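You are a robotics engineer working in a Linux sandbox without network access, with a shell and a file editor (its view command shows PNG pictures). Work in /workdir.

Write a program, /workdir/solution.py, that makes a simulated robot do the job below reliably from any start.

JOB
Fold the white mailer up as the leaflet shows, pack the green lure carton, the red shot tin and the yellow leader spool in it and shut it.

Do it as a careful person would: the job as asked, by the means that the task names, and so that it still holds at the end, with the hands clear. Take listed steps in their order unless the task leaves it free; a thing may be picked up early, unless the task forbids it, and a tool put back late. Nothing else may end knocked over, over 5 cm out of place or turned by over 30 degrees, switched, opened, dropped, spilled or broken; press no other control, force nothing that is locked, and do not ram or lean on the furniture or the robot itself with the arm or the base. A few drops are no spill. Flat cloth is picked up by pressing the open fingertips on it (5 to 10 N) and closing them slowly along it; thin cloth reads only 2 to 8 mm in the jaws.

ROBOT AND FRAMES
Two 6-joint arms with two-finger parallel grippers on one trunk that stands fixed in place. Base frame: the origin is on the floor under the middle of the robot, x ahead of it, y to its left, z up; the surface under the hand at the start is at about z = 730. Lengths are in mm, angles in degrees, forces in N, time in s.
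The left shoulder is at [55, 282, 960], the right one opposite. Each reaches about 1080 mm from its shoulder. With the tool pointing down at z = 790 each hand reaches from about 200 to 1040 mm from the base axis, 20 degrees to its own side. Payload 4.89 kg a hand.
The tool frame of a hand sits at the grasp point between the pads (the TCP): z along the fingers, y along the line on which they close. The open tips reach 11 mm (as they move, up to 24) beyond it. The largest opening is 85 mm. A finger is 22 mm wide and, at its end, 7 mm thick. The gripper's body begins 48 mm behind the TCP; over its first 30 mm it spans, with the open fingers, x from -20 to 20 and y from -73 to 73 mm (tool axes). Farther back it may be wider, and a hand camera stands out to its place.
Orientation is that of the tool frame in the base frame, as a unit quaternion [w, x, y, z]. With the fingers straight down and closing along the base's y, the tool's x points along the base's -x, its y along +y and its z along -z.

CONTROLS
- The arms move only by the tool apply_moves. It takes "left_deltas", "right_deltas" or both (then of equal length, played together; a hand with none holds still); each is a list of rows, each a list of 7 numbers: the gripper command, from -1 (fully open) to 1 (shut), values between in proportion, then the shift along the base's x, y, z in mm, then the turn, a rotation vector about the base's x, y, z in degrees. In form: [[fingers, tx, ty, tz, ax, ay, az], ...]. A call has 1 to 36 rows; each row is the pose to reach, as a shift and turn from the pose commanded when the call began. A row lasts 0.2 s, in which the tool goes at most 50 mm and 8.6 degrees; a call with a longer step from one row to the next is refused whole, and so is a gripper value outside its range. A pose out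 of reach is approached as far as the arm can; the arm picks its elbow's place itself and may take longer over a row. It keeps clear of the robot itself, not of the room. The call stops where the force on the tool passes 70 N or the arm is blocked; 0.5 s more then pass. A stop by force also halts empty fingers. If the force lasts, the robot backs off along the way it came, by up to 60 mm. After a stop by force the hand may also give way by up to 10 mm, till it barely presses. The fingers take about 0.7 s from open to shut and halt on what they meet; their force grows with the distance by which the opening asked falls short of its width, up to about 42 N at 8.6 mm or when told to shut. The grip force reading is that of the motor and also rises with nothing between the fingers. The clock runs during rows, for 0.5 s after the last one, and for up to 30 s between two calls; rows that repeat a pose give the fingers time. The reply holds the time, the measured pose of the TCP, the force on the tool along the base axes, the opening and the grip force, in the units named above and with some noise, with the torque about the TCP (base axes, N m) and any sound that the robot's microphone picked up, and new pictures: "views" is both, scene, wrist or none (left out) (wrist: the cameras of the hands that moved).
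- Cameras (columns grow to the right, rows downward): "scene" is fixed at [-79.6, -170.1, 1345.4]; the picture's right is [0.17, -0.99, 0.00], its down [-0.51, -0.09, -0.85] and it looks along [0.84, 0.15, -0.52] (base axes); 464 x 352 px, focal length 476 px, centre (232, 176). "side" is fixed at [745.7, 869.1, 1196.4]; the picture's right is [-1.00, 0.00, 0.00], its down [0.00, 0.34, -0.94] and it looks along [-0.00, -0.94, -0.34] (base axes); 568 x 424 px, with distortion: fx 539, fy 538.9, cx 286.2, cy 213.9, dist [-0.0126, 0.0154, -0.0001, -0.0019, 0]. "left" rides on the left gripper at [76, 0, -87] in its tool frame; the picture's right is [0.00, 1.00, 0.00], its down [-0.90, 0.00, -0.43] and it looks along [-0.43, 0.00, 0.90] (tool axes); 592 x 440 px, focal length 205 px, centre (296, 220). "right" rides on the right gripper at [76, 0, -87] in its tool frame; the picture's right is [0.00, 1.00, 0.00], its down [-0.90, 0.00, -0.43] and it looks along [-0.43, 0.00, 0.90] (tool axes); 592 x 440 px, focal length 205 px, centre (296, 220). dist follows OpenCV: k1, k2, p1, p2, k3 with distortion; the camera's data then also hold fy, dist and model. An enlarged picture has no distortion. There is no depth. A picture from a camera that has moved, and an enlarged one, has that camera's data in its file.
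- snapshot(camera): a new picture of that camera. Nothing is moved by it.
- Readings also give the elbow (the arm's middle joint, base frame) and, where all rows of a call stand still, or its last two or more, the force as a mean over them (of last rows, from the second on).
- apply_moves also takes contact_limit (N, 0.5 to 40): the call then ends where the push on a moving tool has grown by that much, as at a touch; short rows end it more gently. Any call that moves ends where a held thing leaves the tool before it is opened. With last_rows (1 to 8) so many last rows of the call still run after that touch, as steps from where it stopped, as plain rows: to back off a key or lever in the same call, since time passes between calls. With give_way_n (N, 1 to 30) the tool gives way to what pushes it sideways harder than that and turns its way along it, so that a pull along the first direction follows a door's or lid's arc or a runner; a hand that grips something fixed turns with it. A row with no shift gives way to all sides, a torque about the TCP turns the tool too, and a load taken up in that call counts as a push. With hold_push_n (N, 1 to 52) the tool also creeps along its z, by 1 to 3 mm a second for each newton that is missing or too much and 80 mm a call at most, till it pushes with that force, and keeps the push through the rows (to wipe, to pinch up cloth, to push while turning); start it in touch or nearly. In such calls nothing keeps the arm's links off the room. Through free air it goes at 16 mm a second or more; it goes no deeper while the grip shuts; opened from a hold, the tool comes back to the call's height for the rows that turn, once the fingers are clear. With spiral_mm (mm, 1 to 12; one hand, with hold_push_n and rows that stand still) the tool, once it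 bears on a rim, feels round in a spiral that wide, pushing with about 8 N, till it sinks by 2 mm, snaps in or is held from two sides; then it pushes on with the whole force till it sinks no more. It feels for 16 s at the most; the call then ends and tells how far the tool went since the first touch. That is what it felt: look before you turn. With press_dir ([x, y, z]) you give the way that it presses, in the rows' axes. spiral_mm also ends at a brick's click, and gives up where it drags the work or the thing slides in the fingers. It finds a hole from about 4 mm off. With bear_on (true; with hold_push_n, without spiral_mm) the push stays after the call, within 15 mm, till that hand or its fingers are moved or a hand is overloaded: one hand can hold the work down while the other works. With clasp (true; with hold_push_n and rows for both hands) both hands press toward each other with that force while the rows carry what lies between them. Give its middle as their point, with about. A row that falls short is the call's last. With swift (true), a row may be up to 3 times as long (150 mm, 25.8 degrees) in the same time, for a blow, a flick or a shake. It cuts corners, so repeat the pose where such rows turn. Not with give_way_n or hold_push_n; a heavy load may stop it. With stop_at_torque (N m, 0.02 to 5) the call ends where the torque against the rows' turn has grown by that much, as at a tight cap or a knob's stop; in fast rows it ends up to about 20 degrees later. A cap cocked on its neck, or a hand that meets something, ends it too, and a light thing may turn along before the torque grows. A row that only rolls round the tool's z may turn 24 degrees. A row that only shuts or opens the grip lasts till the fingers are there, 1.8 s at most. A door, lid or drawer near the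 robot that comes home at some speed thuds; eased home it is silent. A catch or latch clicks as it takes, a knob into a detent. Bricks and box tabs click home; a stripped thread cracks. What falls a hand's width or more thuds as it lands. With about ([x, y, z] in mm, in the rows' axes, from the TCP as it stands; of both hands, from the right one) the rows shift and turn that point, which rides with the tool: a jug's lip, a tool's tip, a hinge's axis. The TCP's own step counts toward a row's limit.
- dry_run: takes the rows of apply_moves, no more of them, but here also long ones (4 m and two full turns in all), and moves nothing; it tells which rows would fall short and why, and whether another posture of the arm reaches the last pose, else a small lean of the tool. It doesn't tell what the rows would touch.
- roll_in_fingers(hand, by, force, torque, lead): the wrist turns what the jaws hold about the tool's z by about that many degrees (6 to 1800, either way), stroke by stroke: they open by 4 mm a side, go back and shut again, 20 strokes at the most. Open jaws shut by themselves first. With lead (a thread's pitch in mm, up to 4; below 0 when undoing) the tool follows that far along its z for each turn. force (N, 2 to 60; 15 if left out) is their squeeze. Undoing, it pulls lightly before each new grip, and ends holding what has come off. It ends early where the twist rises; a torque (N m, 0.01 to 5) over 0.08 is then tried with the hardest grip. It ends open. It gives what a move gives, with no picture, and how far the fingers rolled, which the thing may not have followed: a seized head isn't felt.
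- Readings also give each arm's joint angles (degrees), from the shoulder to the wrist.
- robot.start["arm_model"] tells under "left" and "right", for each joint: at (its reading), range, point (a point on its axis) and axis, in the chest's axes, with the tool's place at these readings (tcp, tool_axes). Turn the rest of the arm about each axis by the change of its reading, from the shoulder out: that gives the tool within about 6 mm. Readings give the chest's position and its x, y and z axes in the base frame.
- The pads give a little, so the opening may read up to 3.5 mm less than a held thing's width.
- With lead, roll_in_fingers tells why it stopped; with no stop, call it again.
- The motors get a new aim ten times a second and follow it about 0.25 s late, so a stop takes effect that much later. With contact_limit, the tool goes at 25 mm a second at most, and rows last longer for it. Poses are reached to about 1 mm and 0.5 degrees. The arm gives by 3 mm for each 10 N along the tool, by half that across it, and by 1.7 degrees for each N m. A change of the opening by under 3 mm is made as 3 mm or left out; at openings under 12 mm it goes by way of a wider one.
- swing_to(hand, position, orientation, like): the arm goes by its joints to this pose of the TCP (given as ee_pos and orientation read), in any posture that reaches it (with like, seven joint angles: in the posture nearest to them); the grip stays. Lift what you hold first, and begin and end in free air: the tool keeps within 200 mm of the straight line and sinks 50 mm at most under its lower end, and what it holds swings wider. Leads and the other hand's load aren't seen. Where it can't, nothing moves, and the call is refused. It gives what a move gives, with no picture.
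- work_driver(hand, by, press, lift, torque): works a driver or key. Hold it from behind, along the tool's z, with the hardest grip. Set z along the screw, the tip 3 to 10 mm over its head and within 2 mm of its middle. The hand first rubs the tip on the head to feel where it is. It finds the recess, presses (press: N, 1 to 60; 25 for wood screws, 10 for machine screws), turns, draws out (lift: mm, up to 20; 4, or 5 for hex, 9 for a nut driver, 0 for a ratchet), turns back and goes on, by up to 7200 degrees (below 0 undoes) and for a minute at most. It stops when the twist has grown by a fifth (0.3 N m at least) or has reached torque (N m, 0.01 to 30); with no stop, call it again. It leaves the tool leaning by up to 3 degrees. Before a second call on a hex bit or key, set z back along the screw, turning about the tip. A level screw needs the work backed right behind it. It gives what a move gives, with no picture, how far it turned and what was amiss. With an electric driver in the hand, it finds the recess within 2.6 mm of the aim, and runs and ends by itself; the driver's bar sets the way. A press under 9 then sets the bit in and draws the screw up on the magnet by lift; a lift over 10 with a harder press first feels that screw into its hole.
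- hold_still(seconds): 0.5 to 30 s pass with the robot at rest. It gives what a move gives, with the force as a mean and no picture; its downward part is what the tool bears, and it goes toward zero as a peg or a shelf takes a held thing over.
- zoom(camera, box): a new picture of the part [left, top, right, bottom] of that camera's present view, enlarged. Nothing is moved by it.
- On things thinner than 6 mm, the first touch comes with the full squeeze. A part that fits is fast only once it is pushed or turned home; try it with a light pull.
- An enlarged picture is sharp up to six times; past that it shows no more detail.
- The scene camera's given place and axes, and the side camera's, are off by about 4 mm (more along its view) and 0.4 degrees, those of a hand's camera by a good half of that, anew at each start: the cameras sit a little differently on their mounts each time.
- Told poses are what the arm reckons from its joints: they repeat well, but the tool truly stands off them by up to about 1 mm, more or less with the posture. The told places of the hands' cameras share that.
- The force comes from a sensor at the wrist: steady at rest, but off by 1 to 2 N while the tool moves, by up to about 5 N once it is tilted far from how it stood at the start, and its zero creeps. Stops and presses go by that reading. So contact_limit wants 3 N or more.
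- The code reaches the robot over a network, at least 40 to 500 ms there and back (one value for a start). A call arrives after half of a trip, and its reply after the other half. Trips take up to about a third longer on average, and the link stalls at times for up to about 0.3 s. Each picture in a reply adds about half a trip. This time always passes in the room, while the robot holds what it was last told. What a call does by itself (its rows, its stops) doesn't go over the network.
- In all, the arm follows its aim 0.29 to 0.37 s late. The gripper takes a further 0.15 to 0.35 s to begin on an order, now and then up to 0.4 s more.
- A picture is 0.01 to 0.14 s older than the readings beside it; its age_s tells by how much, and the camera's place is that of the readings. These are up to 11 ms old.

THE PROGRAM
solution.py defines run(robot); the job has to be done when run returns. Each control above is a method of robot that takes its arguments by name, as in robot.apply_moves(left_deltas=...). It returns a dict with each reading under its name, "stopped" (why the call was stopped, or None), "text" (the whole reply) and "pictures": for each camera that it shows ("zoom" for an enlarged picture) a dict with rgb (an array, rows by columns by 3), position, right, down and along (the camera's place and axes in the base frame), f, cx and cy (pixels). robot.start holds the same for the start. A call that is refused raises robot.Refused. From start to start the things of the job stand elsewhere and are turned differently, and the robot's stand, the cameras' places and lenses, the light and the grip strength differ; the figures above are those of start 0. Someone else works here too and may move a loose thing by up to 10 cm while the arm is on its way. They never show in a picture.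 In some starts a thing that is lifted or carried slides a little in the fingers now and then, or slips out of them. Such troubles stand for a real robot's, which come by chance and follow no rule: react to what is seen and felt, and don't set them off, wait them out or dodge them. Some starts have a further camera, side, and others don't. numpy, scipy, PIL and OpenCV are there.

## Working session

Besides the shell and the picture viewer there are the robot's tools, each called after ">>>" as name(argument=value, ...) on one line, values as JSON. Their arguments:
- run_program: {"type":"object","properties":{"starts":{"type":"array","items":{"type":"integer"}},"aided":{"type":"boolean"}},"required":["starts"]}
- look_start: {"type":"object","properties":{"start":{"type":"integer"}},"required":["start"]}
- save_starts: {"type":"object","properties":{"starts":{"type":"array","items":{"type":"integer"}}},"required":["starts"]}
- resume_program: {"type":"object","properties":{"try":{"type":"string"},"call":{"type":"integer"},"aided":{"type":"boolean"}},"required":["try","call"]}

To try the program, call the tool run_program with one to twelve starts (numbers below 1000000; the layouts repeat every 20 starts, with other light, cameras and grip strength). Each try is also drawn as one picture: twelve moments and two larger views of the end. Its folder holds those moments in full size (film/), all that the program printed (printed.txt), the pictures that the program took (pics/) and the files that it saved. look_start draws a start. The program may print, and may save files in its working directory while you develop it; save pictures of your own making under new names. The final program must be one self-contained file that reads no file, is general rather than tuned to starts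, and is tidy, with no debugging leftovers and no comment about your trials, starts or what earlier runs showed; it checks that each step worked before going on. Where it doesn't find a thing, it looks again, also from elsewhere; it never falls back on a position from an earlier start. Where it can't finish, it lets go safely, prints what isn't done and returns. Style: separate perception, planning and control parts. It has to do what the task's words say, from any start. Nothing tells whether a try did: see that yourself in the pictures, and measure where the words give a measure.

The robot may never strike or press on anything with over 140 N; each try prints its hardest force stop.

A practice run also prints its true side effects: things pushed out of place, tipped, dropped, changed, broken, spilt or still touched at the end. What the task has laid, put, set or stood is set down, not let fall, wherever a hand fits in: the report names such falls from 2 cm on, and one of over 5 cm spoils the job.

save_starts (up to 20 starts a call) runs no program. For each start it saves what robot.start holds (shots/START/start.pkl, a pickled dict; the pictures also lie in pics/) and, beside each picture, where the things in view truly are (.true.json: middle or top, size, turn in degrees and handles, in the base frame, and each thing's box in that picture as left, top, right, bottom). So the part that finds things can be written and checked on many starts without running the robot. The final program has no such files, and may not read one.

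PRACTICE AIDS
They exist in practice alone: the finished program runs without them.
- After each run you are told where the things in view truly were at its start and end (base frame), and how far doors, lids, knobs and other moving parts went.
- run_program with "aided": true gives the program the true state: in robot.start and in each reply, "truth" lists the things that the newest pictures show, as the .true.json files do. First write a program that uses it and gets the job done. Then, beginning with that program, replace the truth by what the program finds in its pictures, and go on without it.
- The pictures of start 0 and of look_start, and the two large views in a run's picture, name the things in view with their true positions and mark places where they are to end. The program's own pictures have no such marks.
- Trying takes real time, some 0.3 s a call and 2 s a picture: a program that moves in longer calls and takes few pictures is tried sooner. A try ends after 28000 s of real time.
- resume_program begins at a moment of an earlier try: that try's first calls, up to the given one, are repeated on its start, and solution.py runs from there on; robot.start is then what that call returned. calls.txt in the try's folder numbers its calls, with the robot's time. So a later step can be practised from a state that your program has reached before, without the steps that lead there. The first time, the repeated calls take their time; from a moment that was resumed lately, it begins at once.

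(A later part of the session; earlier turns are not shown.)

```bash
cd /workdir; ls; wc -l src/*; cat mk.sh
```

```text
__pycache__
b.sh
dev
mk.sh
pics
runs
shots
solution.py
src
start0
tmp
  179 src/a_base.py
  379 src/b_see.py
  382 src/c_plan.py
  110 src/d_choose.py
   95 src/e_arms.py
  438 src/f_job.py
 1583 total
#!/bin/bash
# final:  ./mk.sh        dev: ./mk.sh dev [USE_TRUTH=1] [ZOOM=1] [UNTIL=99] [FROM=run:step]
cat src/*.py > solution.py
if [ "$1" = dev ]; then shift
  cat dev/hook.py >> solution.py; printf 'USE_TRUTH=0\nZOOM=0\nUNTIL=99\nTRIES=3\n' >> solution.py
  for a in "$@"; do case $a in
    FROM=*) python3 - "${a#FROM=}" >> solution.py <<'P'
import pickle,sys,glob
r,k=sys.argv[1].split(':'); d=pickle.load(open(glob.glob(f'runs/{r}*/states.pkl')[0],'rb'))[int(k)]; print('STATE=',repr(d)); print('resume at call',d['k'],file=sys.stderr)
P
    ;; *.py) cat $a >> solution.py;; *) echo "$a" >> solution.py;; esac; done
fi
python3 -m py_compile solution.py
```

```bash
cd /workdir; cat src/a_base.py src/b_see.py
```

```text
"""Fold the white mailer, pack the carton, the tin and the spool in it, and shut it.

Parts: geometry and the model of the mailer, perception, planning, control.

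Lengths are in mm and angles in degrees. The mailer's own frame has its origin on the table under the middle of the
mailer's floor, x toward its right wall, y toward its lid and z up. A hand's pose is the place of its shut fingertips
and the matrix of its tool axes.
"""
import re
from collections import namedtuple
from contextlib import suppress
from itertools import product

import cv2
import numpy as np
from scipy.spatial.transform import Rotation

# ======================================================================================================================
# Geometry and the model of the mailer
# ======================================================================================================================

X, Y, Z = np.eye(3)
TABLE = 730.0
LEFT, RIGHT = -1, 1
NAME = {LEFT: 'left', RIGHT: 'right'}


def vec(*values):
    return np.array(values, float)


def unit(v):
    return v / np.linalg.norm(v, axis=-1, keepdims=True)


def cos_sin(angle):
    return np.cos(np.radians(angle)), np.sin(np.radians(angle))


def heading(angle):
    return vec(*cos_sin(angle), 0)


def wrap(angle, period=360):
    return (angle + period / 2) % period - period / 2


def rot(axis, angle):
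    x, y, z = unit(np.asarray(axis, float))
    cross = np.array([[0, -z, y], [z, 0, -x], [-y, x, 0]])
    c, s = cos_sin(angle)
    return np.eye(3) + s * cross + (1 - c) * cross @ cross


def box_distance(*gaps):
    """Distance from a box, negative inside it, from the gaps to its faces along each axis."""
    gaps = np.array(np.broadcast_arrays(*gaps))
    return np.linalg.norm(np.maximum(gaps, 0), axis=0) + np.minimum(gaps.max(0), 0)


class Frame:
    """A place on the table and a turn about the vertical, in the base frame."""

    def __init__(self, x, y, yaw):
        self.x, self.y, self.yaw = x, y, yaw
        self.origin, self.axes = vec(x, y, TABLE), rot(Z, yaw)

    def to_base(self, points):
        return points @ self.axes.T + self.origin

    def from_base(self, points):
        return (points - self.origin) @ self.axes

    def moved(self, dx, dy, turn=0.0):
        return Frame(*self.to_base(vec(dx, dy, 0))[:2], self.yaw + turn)

    def offset(self, other):
        """Shift and turn that lead from this frame to the other."""
        return vec(*self.from_base(other.origin)[:2], wrap(other.yaw - self.yaw))

    def distance(self, other):
        """How far apart two frames of the mailer are, counting a turn by the way its edges go."""
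        return np.linalg.norm(self.offset(other) * (1, 1, 2.5))


MID = 1.5                       # half the card's thickness: the creases turn about its middle
HX, HY = 93.2, 56.4             # the creases round the floor
WALL, STRIP = 63.0, 6.7         # height of the walls, width of a side wall's top
LID, TUCK = 109.6, 56.5         # lengths of the lid and of its tuck flap
LID_X, EAR_X = 82.0, 90.0       # the creases of the lid's wings and of the ears
RIM = MID + WALL

Panel = namedtuple('Panel', 'parent hinge outward outline')


def part(kind, side):
    return f'{NAME[side]} {kind}'


def make_panels():
    """The panels of the flat blank: what each hangs on, a point on its crease, its way out, its outline."""
    def arc(x, y, radius, start, end):
        return [(x + radius * c, y + radius * s) for c, s in zip(*cos_sin(np.linspace(start, end, 6)))]

    def both(half):
        return half + [(-x, y) for x, y in half[::-1]]

    wall, lid = HY + WALL, HY + WALL + LID
    top, inner = HX + WALL, HX + WALL + STRIP
    ear = [(EAR_X, 58.9), (141, 58.9), (141, 102.4), (117, 115.4), (EAR_X, 116.9)]
    wing = [(LID_X, 122), (103, 128.3), (121, 144), (135, 168), (135, 204), (LID_X, 221.6)]
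    tab = [(inner, 53.5), (223.5, 50.5), (223.5, 40), (226.5, 39), (226.5, 20), (223.5, 19)]
    panels = {
        'floor': Panel(None, None, None, both([(HX, -HY), (HX, HY)])),
        'front': Panel('floor', -HY * Y, -Y, both([(EAR_X, -HY), (EAR_X, -wall)] + arc(0, -wall, 10.5, 0, 80))),
        'back': Panel('floor', HY * Y, Y, both([(EAR_X, HY), (EAR_X, wall)])),
        'lid': Panel('back', wall * Y, Y, both([(LID_X, wall), (LID_X, lid)])),
        'tuck': Panel('lid', lid * Y, Y, both([(77, lid)] + arc(55, lid + TUCK - 22, 22, 0, 90)))}
    for side in (LEFT, RIGHT):
        for kind, parent, crease, outline in (
                ('front ear', 'front', EAR_X, [(x, -y) for x, y in ear]),
                ('back ear', 'back', EAR_X, ear),
                ('wing', 'lid', LID_X, wing),
                ('outer', 'floor', HX, [(HX, -57.5), (top, -57.5), (top, 57.5), (HX, 57.5)]),
                ('top', part('outer', side), top, [(top, -55), (inner, -55), (inner, 55), (top, 55)]),
                ('inner', part('top', side), inner, tab + [(x, -y) for x, y in tab[::-1]])):
            panels[part(kind, side)] = Panel(parent, side * crease * X, side * X, [(side * x, y) for x, y in outline])
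    return panels


PANELS = make_panels()


def carried_by(name):
    """A panel and all that hang on it."""
    return [name] + [n for child, panel in PANELS.items() if panel.parent == name for n in carried_by(child)]


def fold_panels(angles):
    """Rotations and shifts that take each panel from the flat blank to its place at these crease angles."""
    placed = {}
    for name, panel in PANELS.items():
        if panel.parent is None:
            placed[name] = np.eye(3), np.zeros(3)
            continue
        turn, hinge = rot(np.cross(panel.outward, Z), angles.get(name, 0)), panel.hinge + MID * Z
        base_turn, base_shift = placed[panel.parent]
        placed[name] = base_turn @ turn, base_turn @ (hinge - turn @ hinge) + base_shift
    return np.array([p[0] for p in placed.values()]), np.array([p[1] for p in placed.values()])


class Mailer:
    """What is believed of the mailer: its frame and the angles of its creases (0 is flat)."""

    def __init__(self, frame, angles=()):
        self.frame, self.angles = frame, dict(angles)


def card_points(angles):
    """Points round all panels at these crease angles, in the mailer's frame."""
    points = []
    for panel, turn, shift in zip(PANELS.values(), *fold_panels(angles)):
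        corners = np.insert(panel.outline, 2, MID, 1)
        for a, b in zip(corners, np.roll(corners, -1, 0)):
            points += list(np.linspace(a, b, int(np.linalg.norm(b - a) / 35) + 1, endpoint=False) @ turn.T + shift)
    return np.array(points)


Item = namedtuple('Item', 'name colour length width height is_round')
ITEMS = (Item('green lure carton', 'green', 105, 36, 17, False),
         Item('red shot tin', 'red', 64, 44, 16, False),
         Item('yellow leader spool', 'yellow', 52, 52, 16, True))


def item_outline(item):
    """Points round an item's foot, in its own frame."""
    if item.is_round:
        return np.array([heading(a) * item.width / 2 for a in range(0, 360, 15)])
    return np.array([(x * item.length / 2, y * item.width / 2, 0) for x, y in ((1, 1), (-1, 1), (-1, -1), (1, -1))])


# ======================================================================================================================
# Perception
# ======================================================================================================================

class View:
    """A picture with its camera. `mount` is a shift (mm) and a turn (degrees) of the camera in its own axes."""

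    def __init__(self, camera, picture):
        self.camera, self.data = camera, picture
        self.rgb = np.asarray(picture['rgb'], np.float32)
        self.position = np.asarray(picture['position'], float)
        self.axes = np.array([picture['right'], picture['down'], picture['along']], float)
        self.blue = cv2.GaussianBlur(self.rgb[..., 2], (0, 0), 0.5)

    def eye(self, mount):
        return self.position + mount[:3] @ self.axes

    def project(self, points, mount):
        """Pixels of points in the base frame; those behind the camera land far outside the picture."""
        local = (points - self.eye(mount)) @ self.axes.T
        local = local - np.cross(np.radians(mount[3:6]), local)
        depth = np.maximum(local[..., 2], 1e-3)
        x, y = np.clip(local[..., 0] / depth, -3, 3), np.clip(local[..., 1] / depth, -3, 3)
        data = self.data
        if data.get('dist') is not None:
            k1, k2, p1, p2, k3 = data['dist']
            r2 = np.minimum(x * x + y * y, 1.5)
            gain = 1 + k1 * r2 + k2 * r2 ** 2 + k3 * r2 ** 3
            x, y = x * gain + 2 * p1 * x * y + p2 * (r2 + 2 * x * x), y * gain + 2 * p2 * x * y + p1 * (r2 + 2 * y * y)
        return np.stack([data['cx'] + data['f'] * x, data['cy'] + data.get('fy', data['f']) * y], -1) - 0.5

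    def contains(self, pixels, border=3):
        height, width = self.blue.shape
        return np.all((pixels > border) & (pixels < (width - 1 - border, height - 1 - border)), -1)


def sample(image, pixels):
    """The image's values at a two-dimensional array of pixels; 0 outside."""
    return cv2.remap(image, np.ascontiguousarray(pixels, np.float32), None, cv2.INTER_LINEAR)


def colours(rgb):
    """Masks of the colours that matter here."""
    red, green, blue = np.moveaxis(rgb, -1, 0) + 1
    g, b = green / red, blue / red
    return {'wood': (red > 35) & (g > 0.36) & (g < 0.70) & (g - b > 0.19),
            'white': (blue > 85) & (b > 0.74) & (b < 1.25) & (g > 0.85) & (g < 1.15),
            'red': (red > 60) & (g < 0.62) & (g - b < 0.17),
            'yellow': (red > 85) & (g > 0.76) & (g < 1.2) & (b < 0.45),
            'green': (green > 18) & (g > 1.35) & (green > 0.95 * blue),
            'dark': rgb.max(-1) < 35}


class Grid:
    """A raster over the table, in the base frame."""

    def __init__(self, low, high, step):
        self.low, self.step = np.asarray(low, float), step
        self.xy = np.stack(np.meshgrid(*(np.arange(a, b, step) for a, b in zip(low, high))), -1).astype(float)

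    def at(self, height):
        return np.dstack([self.xy, np.full(self.xy.shape[:2], TABLE + height)])

    def cells(self, points):
        return (points[..., :2] - self.low) / self.step

    def filled(self, outlines):
        mask = np.zeros(self.xy.shape[:2], np.uint8)
        for outline in outlines:
            cv2.fillPoly(mask, [np.round(self.cells(outline) * 16).astype(np.int32)], 1, shift=4)
        return mask


def paint(outlines, yaw, step, radius):
    """A square mask, centred on the origin, of outlines turned by yaw."""
    half = int(radius / step) * step
    turn = rot(Z, yaw)[:2, :2]
    return Grid((-half, -half), (half + 1, half + 1), step).filled([np.array(o)[:, :2] @ turn.T for o in outlines])


def outline_match(evidence, outlines, yaws, step, radius, band):
    """The cell and yaw at which the evidence is highest just inside the outlines and lowest just outside; the score."""
    best = (-np.inf, None, None)
    for yaw in yaws:
        body = paint(outlines, yaw, step, radius)
        inner, outer = body - cv2.erode(body, None, iterations=band), cv2.dilate(body, None, iterations=band) - body
        kernel = (inner / inner.sum() - outer / outer.sum()).astype(np.float32)
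        score = cv2.filter2D(evidence, -1, kernel, borderType=cv2.BORDER_CONSTANT) / 2
        if score.max() > best[0]:
            best = float(score.max()), np.unravel_index(score.argmax(), score.shape), yaw
    return best


class Outline:
    """Points along the edges of all panels, and which of them a camera can make out."""

    def __init__(self):
        self.labels = np.full((620, 620), -1, np.int16)
        for index, panel in enumerate(PANELS.values()):
            self.labels[paint([panel.outline], 0, 1, 310)[:620, :620] > 0] = index
        names = list(PANELS)
        parents = np.array([names.index(p.parent) if p.parent else -2 for p in PANELS.values()] + [-2])
        points, normals, owners = [], [], []
        for index, panel in enumerate(PANELS.values()):
            corners = np.array(panel.outline, float)
            sense = np.sign(cv2.contourArea(corners.astype(np.float32), True))
            for a, b in zip(corners, np.roll(corners, -1, 0)):
                count = max(int(np.linalg.norm(b - a) / 5), 1)
                points += [(*(a + (b - a) * (k + 0.5) / count), MID) for k in range(count)]
                normals += [sense * unit(vec(b[1] - a[1], a[0] - b[0], 0))] * count
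                owners += [index] * count
        self.points, self.normals, self.owners = np.array(points), np.array(normals), np.array(owners)
        beside = self.label(self.points + 1.2 * self.normals)
        self.crease = (parents[beside] == self.owners) | (parents[self.owners] == beside)

    def label(self, points):
        cells = np.clip(np.round(points[..., :2]).astype(int) + 310, 0, 619)
        return self.labels[cells[..., 1], cells[..., 0]]

    def first_hit(self, eye, points, turns, shifts):
        """How far along the rays from the eye through the points the first panel lies (1 is at the point)."""
        start = np.einsum('pi,pij->pj', eye - shifts, turns)[:, None]
        rays = (points - eye) @ turns
        reach = (MID - start[..., 2]) / np.where(abs(rays[..., 2]) < 1e-6, 1e-6, rays[..., 2])
        on_panel = self.label(start + np.clip(reach, -9, 9)[..., None] * rays) == np.arange(len(turns))[:, None]
        return np.where(on_panel & (reach > 0), reach, np.inf).min(0)

    def seen(self, mailer, eye, only=None):
        """Edges where white card ends for this eye: (panel, point and direction on the flat blank, a point inside)."""
        keep = slice(None) if only is None else np.isin(self.owners, [list(PANELS).index(n) for n in only])
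        owners, points, normals, crease = self.owners[keep], self.points[keep], self.normals[keep], self.crease[keep]
        turns, shifts = fold_panels(mailer.angles)
        eye = mailer.frame.from_base(eye)
        toward = unit(np.einsum('ni,nij->nj', eye - shifts[owners], turns[owners]) - points)
        along = np.cross(Z, normals)
        across = unit(np.cross(along, toward)) * np.sign(toward[:, 2:])
        edge = points + MID * np.where(crease[:, None], across, np.sign(toward[:, 2:]) * Z)

        def hit(flat):
            return self.first_hit(eye, np.einsum('nij,nj->ni', turns[owners], flat) + shifts[owners], turns, shifts)

        open_to_view = (hit(edge - 2.5 * normals) > 0.975) & (hit(edge + 2 * across) > 0.975)
        silhouette = np.isinf(hit(edge + 3 * across))
        cut_face = ~crease & (np.sum(toward * normals, 1) > 0.35)
        good = open_to_view & (abs(toward[:, 2]) > 0.12) & (silhouette | cut_face)
        return owners[good], edge[good], along[good], (edge - across)[good]


Edges = namedtuple('Edges', 'view owners points pixels normals')


class Eyes:
    """Finds the mailer and the items in pictures, and learns how the hands' cameras sit on their mounts."""

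    MOUNT_SPREAD = vec(2, 2, 2, 0.3, 0.3, 0.3)
    BLOOM = 0.4                 # pixels by which white spills over its edge

    def __init__(self):
        self.outline = Outline()
        self.mounts = {camera: np.zeros(6) for camera in ('left', 'right', 'scene', 'side')}

    def from_above(self, view, points):
        """The view's colour masks at a raster of points."""
        pixels = view.project(points, self.mounts[view.camera])
        masks = colours(sample(view.rgb, pixels))
        inside = view.contains(pixels, 1)
        return {name: mask & inside for name, mask in masks.items()} | {'seen': inside & ~masks['dark']}

    def find_blank(self, views):
        """The frame in which the flat blank's outline best parts white from wood."""
        grid = Grid((0, -800), (1200, 800), 6)
        masks = [self.from_above(view, grid.at(2 * MID)) for view in views]
        wood, white = (sum(m[name].astype(np.float32) for m in masks) for name in ('wood', 'white'))
        evidence = (white - wood) / np.maximum(white + wood, 1)
        _, cell, yaw = outline_match(evidence, [p.outline for p in PANELS.values()], range(0, 360, 4), 6, 330, 2)
        return Frame(*grid.xy[cell], yaw)

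    def find_item(self, item, views, table):
        """The frame of an item on the table, or None. Its colour finds it, its outline against the wood places it."""
        best, on_table = (0.45, None), table.inside(table.grid.at(0)) > -20
        for view in views:
            spots = self.from_above(view, table.grid.at(item.height))[item.colour] & on_table
            count, _, stats, middles = cv2.connectedComponentsWithStats(spots.astype(np.uint8))
            for index in sorted(range(1, count), key=lambda i: -stats[i, cv2.CC_STAT_AREA])[:3]:
                if stats[index, cv2.CC_STAT_AREA] * table.grid.step ** 2 > 300:
                    spot = table.grid.low + middles[index] * table.grid.step
                    best = max(best, self.place_item(item, view, spot), key=lambda found: found[0])
        return best[1]

    def in_tray(self, item, views, frame):
        """Whether the item's colour shows within the walls of the tray that stands in this frame."""
        points = frame.to_base(Grid((-84, -54), (84, 54), 3).at(30) - TABLE * Z)
        return any(self.from_above(view, points)[item.colour].mean() > 0.02 for view in views)

    def place_item(self, item, view, spot):
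        """How well the item's outline fits near a spot, and where."""
        grid = Grid(spot - item.length - 10, spot + item.length + 10, 2)
        top, waist = (self.from_above(view, grid.at(item.height * share)) for share in (1, 0.4))
        own = top[item.colour] | top['white'] | top['yellow'] if item.colour == 'green' else top[item.colour]
        bare = top['wood'] | waist['wood']
        evidence = (own & ~bare) - 1.0 * bare - 0.5 * (~own & ~bare & top['seen'])
        yaws = [0] if item.is_round else range(0, 180, 3)
        score, cell, yaw = outline_match(evidence.astype(np.float32), [item_outline(item)], yaws, 2, item.length * 0.7 + 10, 4)
        frame = Frame(*grid.xy[cell], yaw)
        share = top[item.colour][grid.filled([frame.to_base(item_outline(item))]) > 0].mean()
        return score * (share > (0.15 if item.colour == 'green' else 0.55)), frame

    @staticmethod
    def placed(mailer, owners, points):
        turns, shifts = fold_panels(mailer.angles)
        return mailer.frame.to_base(np.einsum('nij,nj->ni', turns[owners], points) + shifts[owners])

    def expected_edges(self, mailer, view, only=None):
        """Where the mailer's edges should be in the view, leaving out those that the black hands hide."""
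        mount = self.mounts[view.camera]
        owners, points, along, inside = self.outline.seen(mailer, view.eye(mount), only)
        pixels, ahead, inner = (view.project(self.placed(mailer, owners, p), mount)
                                for p in (points, points + along, inside))
        normals = unit((ahead - pixels)[:, ::-1] * (1, -1) + 1e-9)
        normals *= np.sign(np.sum(normals * (pixels - inner), 1))[:, None]
        keep = view.contains(pixels)
        if keep.any():
            around = sample(view.rgb, pixels[:, None] + normals[:, None] * vec(-5, -2.5)[:, None])
            keep &= around.max((1, 2)) > 32
        return Edges(view, owners[keep], points[keep], pixels[keep], normals[keep])

    @staticmethod
    def contrast(edges, reach):
        """How sharply white ends (0 to 1) at offsets across the edges; also the offsets and the blue's slope there."""
        offsets = np.arange(-reach - 1.5, reach + 1.6, 0.5)
        blue = sample(edges.view.blue, edges.pixels[:, None] + edges.normals[:, None] * offsets[:, None])
        inside, outside = blue[:, :-6], np.minimum(blue[:, 5:-1], blue[:, 6:])
        strength = np.clip(np.log((inside + 12) / (outside + 12)) / 0.6, 0, 1) * (inside > 45)
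        return strength, offsets[3:-3], blue[:, 2:-4] - blue[:, 4:-2]

    def found_edges(self, edges, reach):
        """The edges moved to where the picture has them; those without a clear step there are left out."""
        if not len(edges.pixels):
            return edges
        strength, offsets, slope = self.contrast(edges, reach)
        peaks = (slope[:, 1:-1] >= slope[:, :-2]) & (slope[:, 1:-1] > slope[:, 2:]) & (slope[:, 1:-1] > 6)
        merit = peaks * strength[:, 1:-1] * (1 - 0.3 * abs(offsets[1:-1]) / reach)
        rows, best = np.arange(len(merit)), merit.argmax(1) + 1
        before, peak, after = (slope[rows, best + k] for k in (-1, 0, 1))
        offset = offsets[best] + 0.25 * (after - before) / np.maximum(2 * peak - before - after, 1e-3)
        keep = merit.max(1) > 0.35
        pixels = edges.pixels + edges.normals * (offset[:, None] - self.BLOOM)
        return Edges(edges.view, edges.owners[keep], edges.points[keep], pixels[keep], edges.normals[keep])

    def fit(self, mailer, views, creases=(), reaches=(8, 4, 2.5), calibrate=False):
        """Fits the mailer's frame and the named creases to the views' edges, with `calibrate` the mounts too."""
        cameras = sorted({view.camera for view in views}) if calibrate else []
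        spread = np.concatenate([(30, 30, 10), [8] * len(creases)] + [self.MOUNT_SPREAD] * len(cameras))
        prior = np.concatenate([(0, 0, 0), [mailer.angles.get(c, 0) for c in creases], np.zeros(6 * len(cameras))])
        values = np.concatenate([prior[:3 + len(creases)]] + [self.mounts[c] for c in cameras])

        def unpack(v):
            mounts = dict(zip(cameras, v[3 + len(creases):].reshape(-1, 6)))
            return Mailer(mailer.frame.moved(*v[:3]), mailer.angles | dict(zip(creases, v[3:]))), self.mounts | mounts

        def errors(v, found):
            guess, mounts = unpack(v)
            return np.concatenate([
                np.sum((e.view.project(self.placed(guess, e.owners, e.points), mounts[e.view.camera]) - e.pixels)
                       * e.normals, 1) for e in found])

        for reach in reaches:
            guess, self.mounts = unpack(values)
            found = [self.found_edges(self.expected_edges(guess, view), reach) for view in views]
            error = errors(values, found)
            slopes = np.array([errors(values + step, found) - error for step in 0.01 * np.eye(len(values))]).T / 0.01
            change = np.zeros(len(values))
            for scale in np.geomspace(reach / 2, 0.6, 8):
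                weights = 1 / (1 + ((error + slopes @ change) / scale) ** 2) / 4
                change = -np.linalg.solve((slopes.T * weights) @ slopes + np.diag(spread ** -2.0),
                                          (slopes.T * weights) @ error + (values - prior) / spread ** 2)
            values = values + change
        guess, self.mounts = unpack(values)
        return guess

    def support(self, mailer, views, only=None, reach=1.5):
        """For each expected edge point, how clearly the views show it (0 to 1)."""
        expected = [self.expected_edges(mailer, view, only) for view in views]
        return np.concatenate([self.contrast(e, reach)[0].max(1) for e in expected if len(e.pixels)] + [np.zeros(0)])

    def agreement(self, mailer, views, only=None):
        """The share of the expected edges that the views show."""
        support = self.support(mailer, views, only)
        return support.sum() / (len(support) + 3)

    def merit(self, mailer, views, only=None, reach=1.5):
        """Expected edges that are there, weighed against those that are not."""
        return np.sum(self.support(mailer, views, only, reach) - 0.45)

    def search(self, mailer, views):
        """The mailer shifted and turned to the places where its outline best parts white from wood."""
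        moves = np.array(list(product(range(-132, 133, 12), range(-132, 133, 12), range(-40, 41, 8))))
        frames, scores = [mailer.frame.moved(*move) for move in moves], 0
        axes, origins = np.array([f.axes.T for f in frames]), np.array([f.origin for f in frames])[:, None]
        for view in views:
            mount, masks = self.mounts[view.camera], colours(view.rgb)
            evidence = cv2.GaussianBlur(np.float32(masks['white']) - masks['wood'], (0, 0), 2)
            owners, edge, _, inside = (a[::4] for a in self.outline.seen(mailer, view.eye(mount)))
            for sign in (1, -1):
                points = mailer.frame.from_base(self.placed(mailer, owners, edge + 8 * sign * (inside - edge)))
                scores = scores + sign * sample(evidence, view.project(points @ axes + origins, mount)).sum(1)
        for _ in range(3):
            best = scores.argmax()
            scores[np.linalg.norm((moves - moves[best]) * (1, 1, 2), axis=1) < 30] = -np.inf
            yield Mailer(frames[best], mailer.angles)

    def scan(self, mailer, views, crease):
        """The mailer with one crease at the angle that the views bear out best."""
        guesses = [Mailer(mailer.frame, mailer.angles | {crease: angle}) for angle in range(-50, 111, 4)]
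        return max(guesses, key=lambda guess: self.merit(guess, views, carried_by(crease), 4))

    def track(self, mailer, views, creases):
        """The mailer as the views show it, even if it has been moved or the named creases are not as believed."""
        def better(old, *new):
            fitted = (self.fit(guess, views, creases, (10, 8, 5, 4, 2.5)) for guess in new)
            best = max(fitted, key=lambda m: self.merit(m, views))
            return best if self.merit(best, views) > self.merit(old, views) + 6 else old

        found = self.fit(mailer, views, creases)
        if self.agreement(found, views) < 0.6:
            found = better(found, mailer, *self.search(mailer, views))
        for crease in creases:
            if self.agreement(found, views, carried_by(crease)) < 0.55:
                found = better(found, self.scan(found, views, crease))
        return found


class Table:
    """The table's top and the leaflet that stands at its far edge, seen while the blank lies flat in the frame `home`.

    Both are rectangles in `frame`, which is `home` turned to lie along the table.
    """

    LEAFLET_LEAN = 0.45         # how far the leaflet recedes for each mm of height

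    def __init__(self, eyes, views, home):
        def opened(mask, radius):
            disc = cv2.getStructuringElement(cv2.MORPH_ELLIPSE, (radius // 2 + 1,) * 2)
            return cv2.morphologyEx(mask.astype(np.uint8), cv2.MORPH_OPEN, disc)

        self.grid = grid = Grid(home.origin[:2] - 700, home.origin[:2] + 700, 4)
        masks = [eyes.from_above(view, grid.at(0)) for view in views]
        wood, seen = (sum(m[name].astype(int) for m in masks) for name in ('wood', 'seen'))
        blank = grid.filled([home.to_base(np.insert(p.outline, 2, 0, 1)) for p in PANELS.values()])
        blank = cv2.dilate(blank, None, iterations=2) > 0
        bare = (wood >= 2) & (2 * wood > seen)
        labels = cv2.connectedComponents(opened(bare | blank, 16))[1]
        bare &= labels == labels[tuple(np.array(labels.shape) // 2)]
        near = bare & (np.linalg.norm(grid.at(0) - home.origin, axis=-1) < 360)
        turn = cv2.minAreaRect(grid.xy[near].astype(np.float32))[2] - home.yaw
        self.frame = home.moved(0, 0, wrap(turn, 90))
        x, y, _ = np.moveaxis(self.frame.from_base(grid.at(0)), -1, 0)
        self.low, self.high = vec(x[bare].min(), y[near].min()), vec(x[near].max(), y[near].max())
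        covered = opened((self.inside(grid.at(0)) > 0) & (wood < 1 + seen // 4) & ~blank, 56) > 0
        self.leaflet = None
        if covered.any():
            self.leaflet = x[covered].min(), x[covered].max(), 2 * np.median(y[covered]) - self.high[1]

    def inside(self, points):
        """How far points of the base frame lie inside the table's edge."""
        local = self.frame.from_base(points)[..., :2]
        return np.minimum(local - self.low, self.high - local).min(-1)

    def before_far_edge(self, points):
        return self.high[1] - self.frame.from_base(points)[..., 1]

    def from_leaflet(self, points):
        x, y, z = np.moveaxis(self.frame.from_base(points), -1, 0)
        if self.leaflet is None:
            return np.full(x.shape, np.inf)
        left, right, front = self.leaflet
        return box_distance(np.maximum(left - x, x - right), (front + self.LEAFLET_LEAN * z - y) * 0.9)
```

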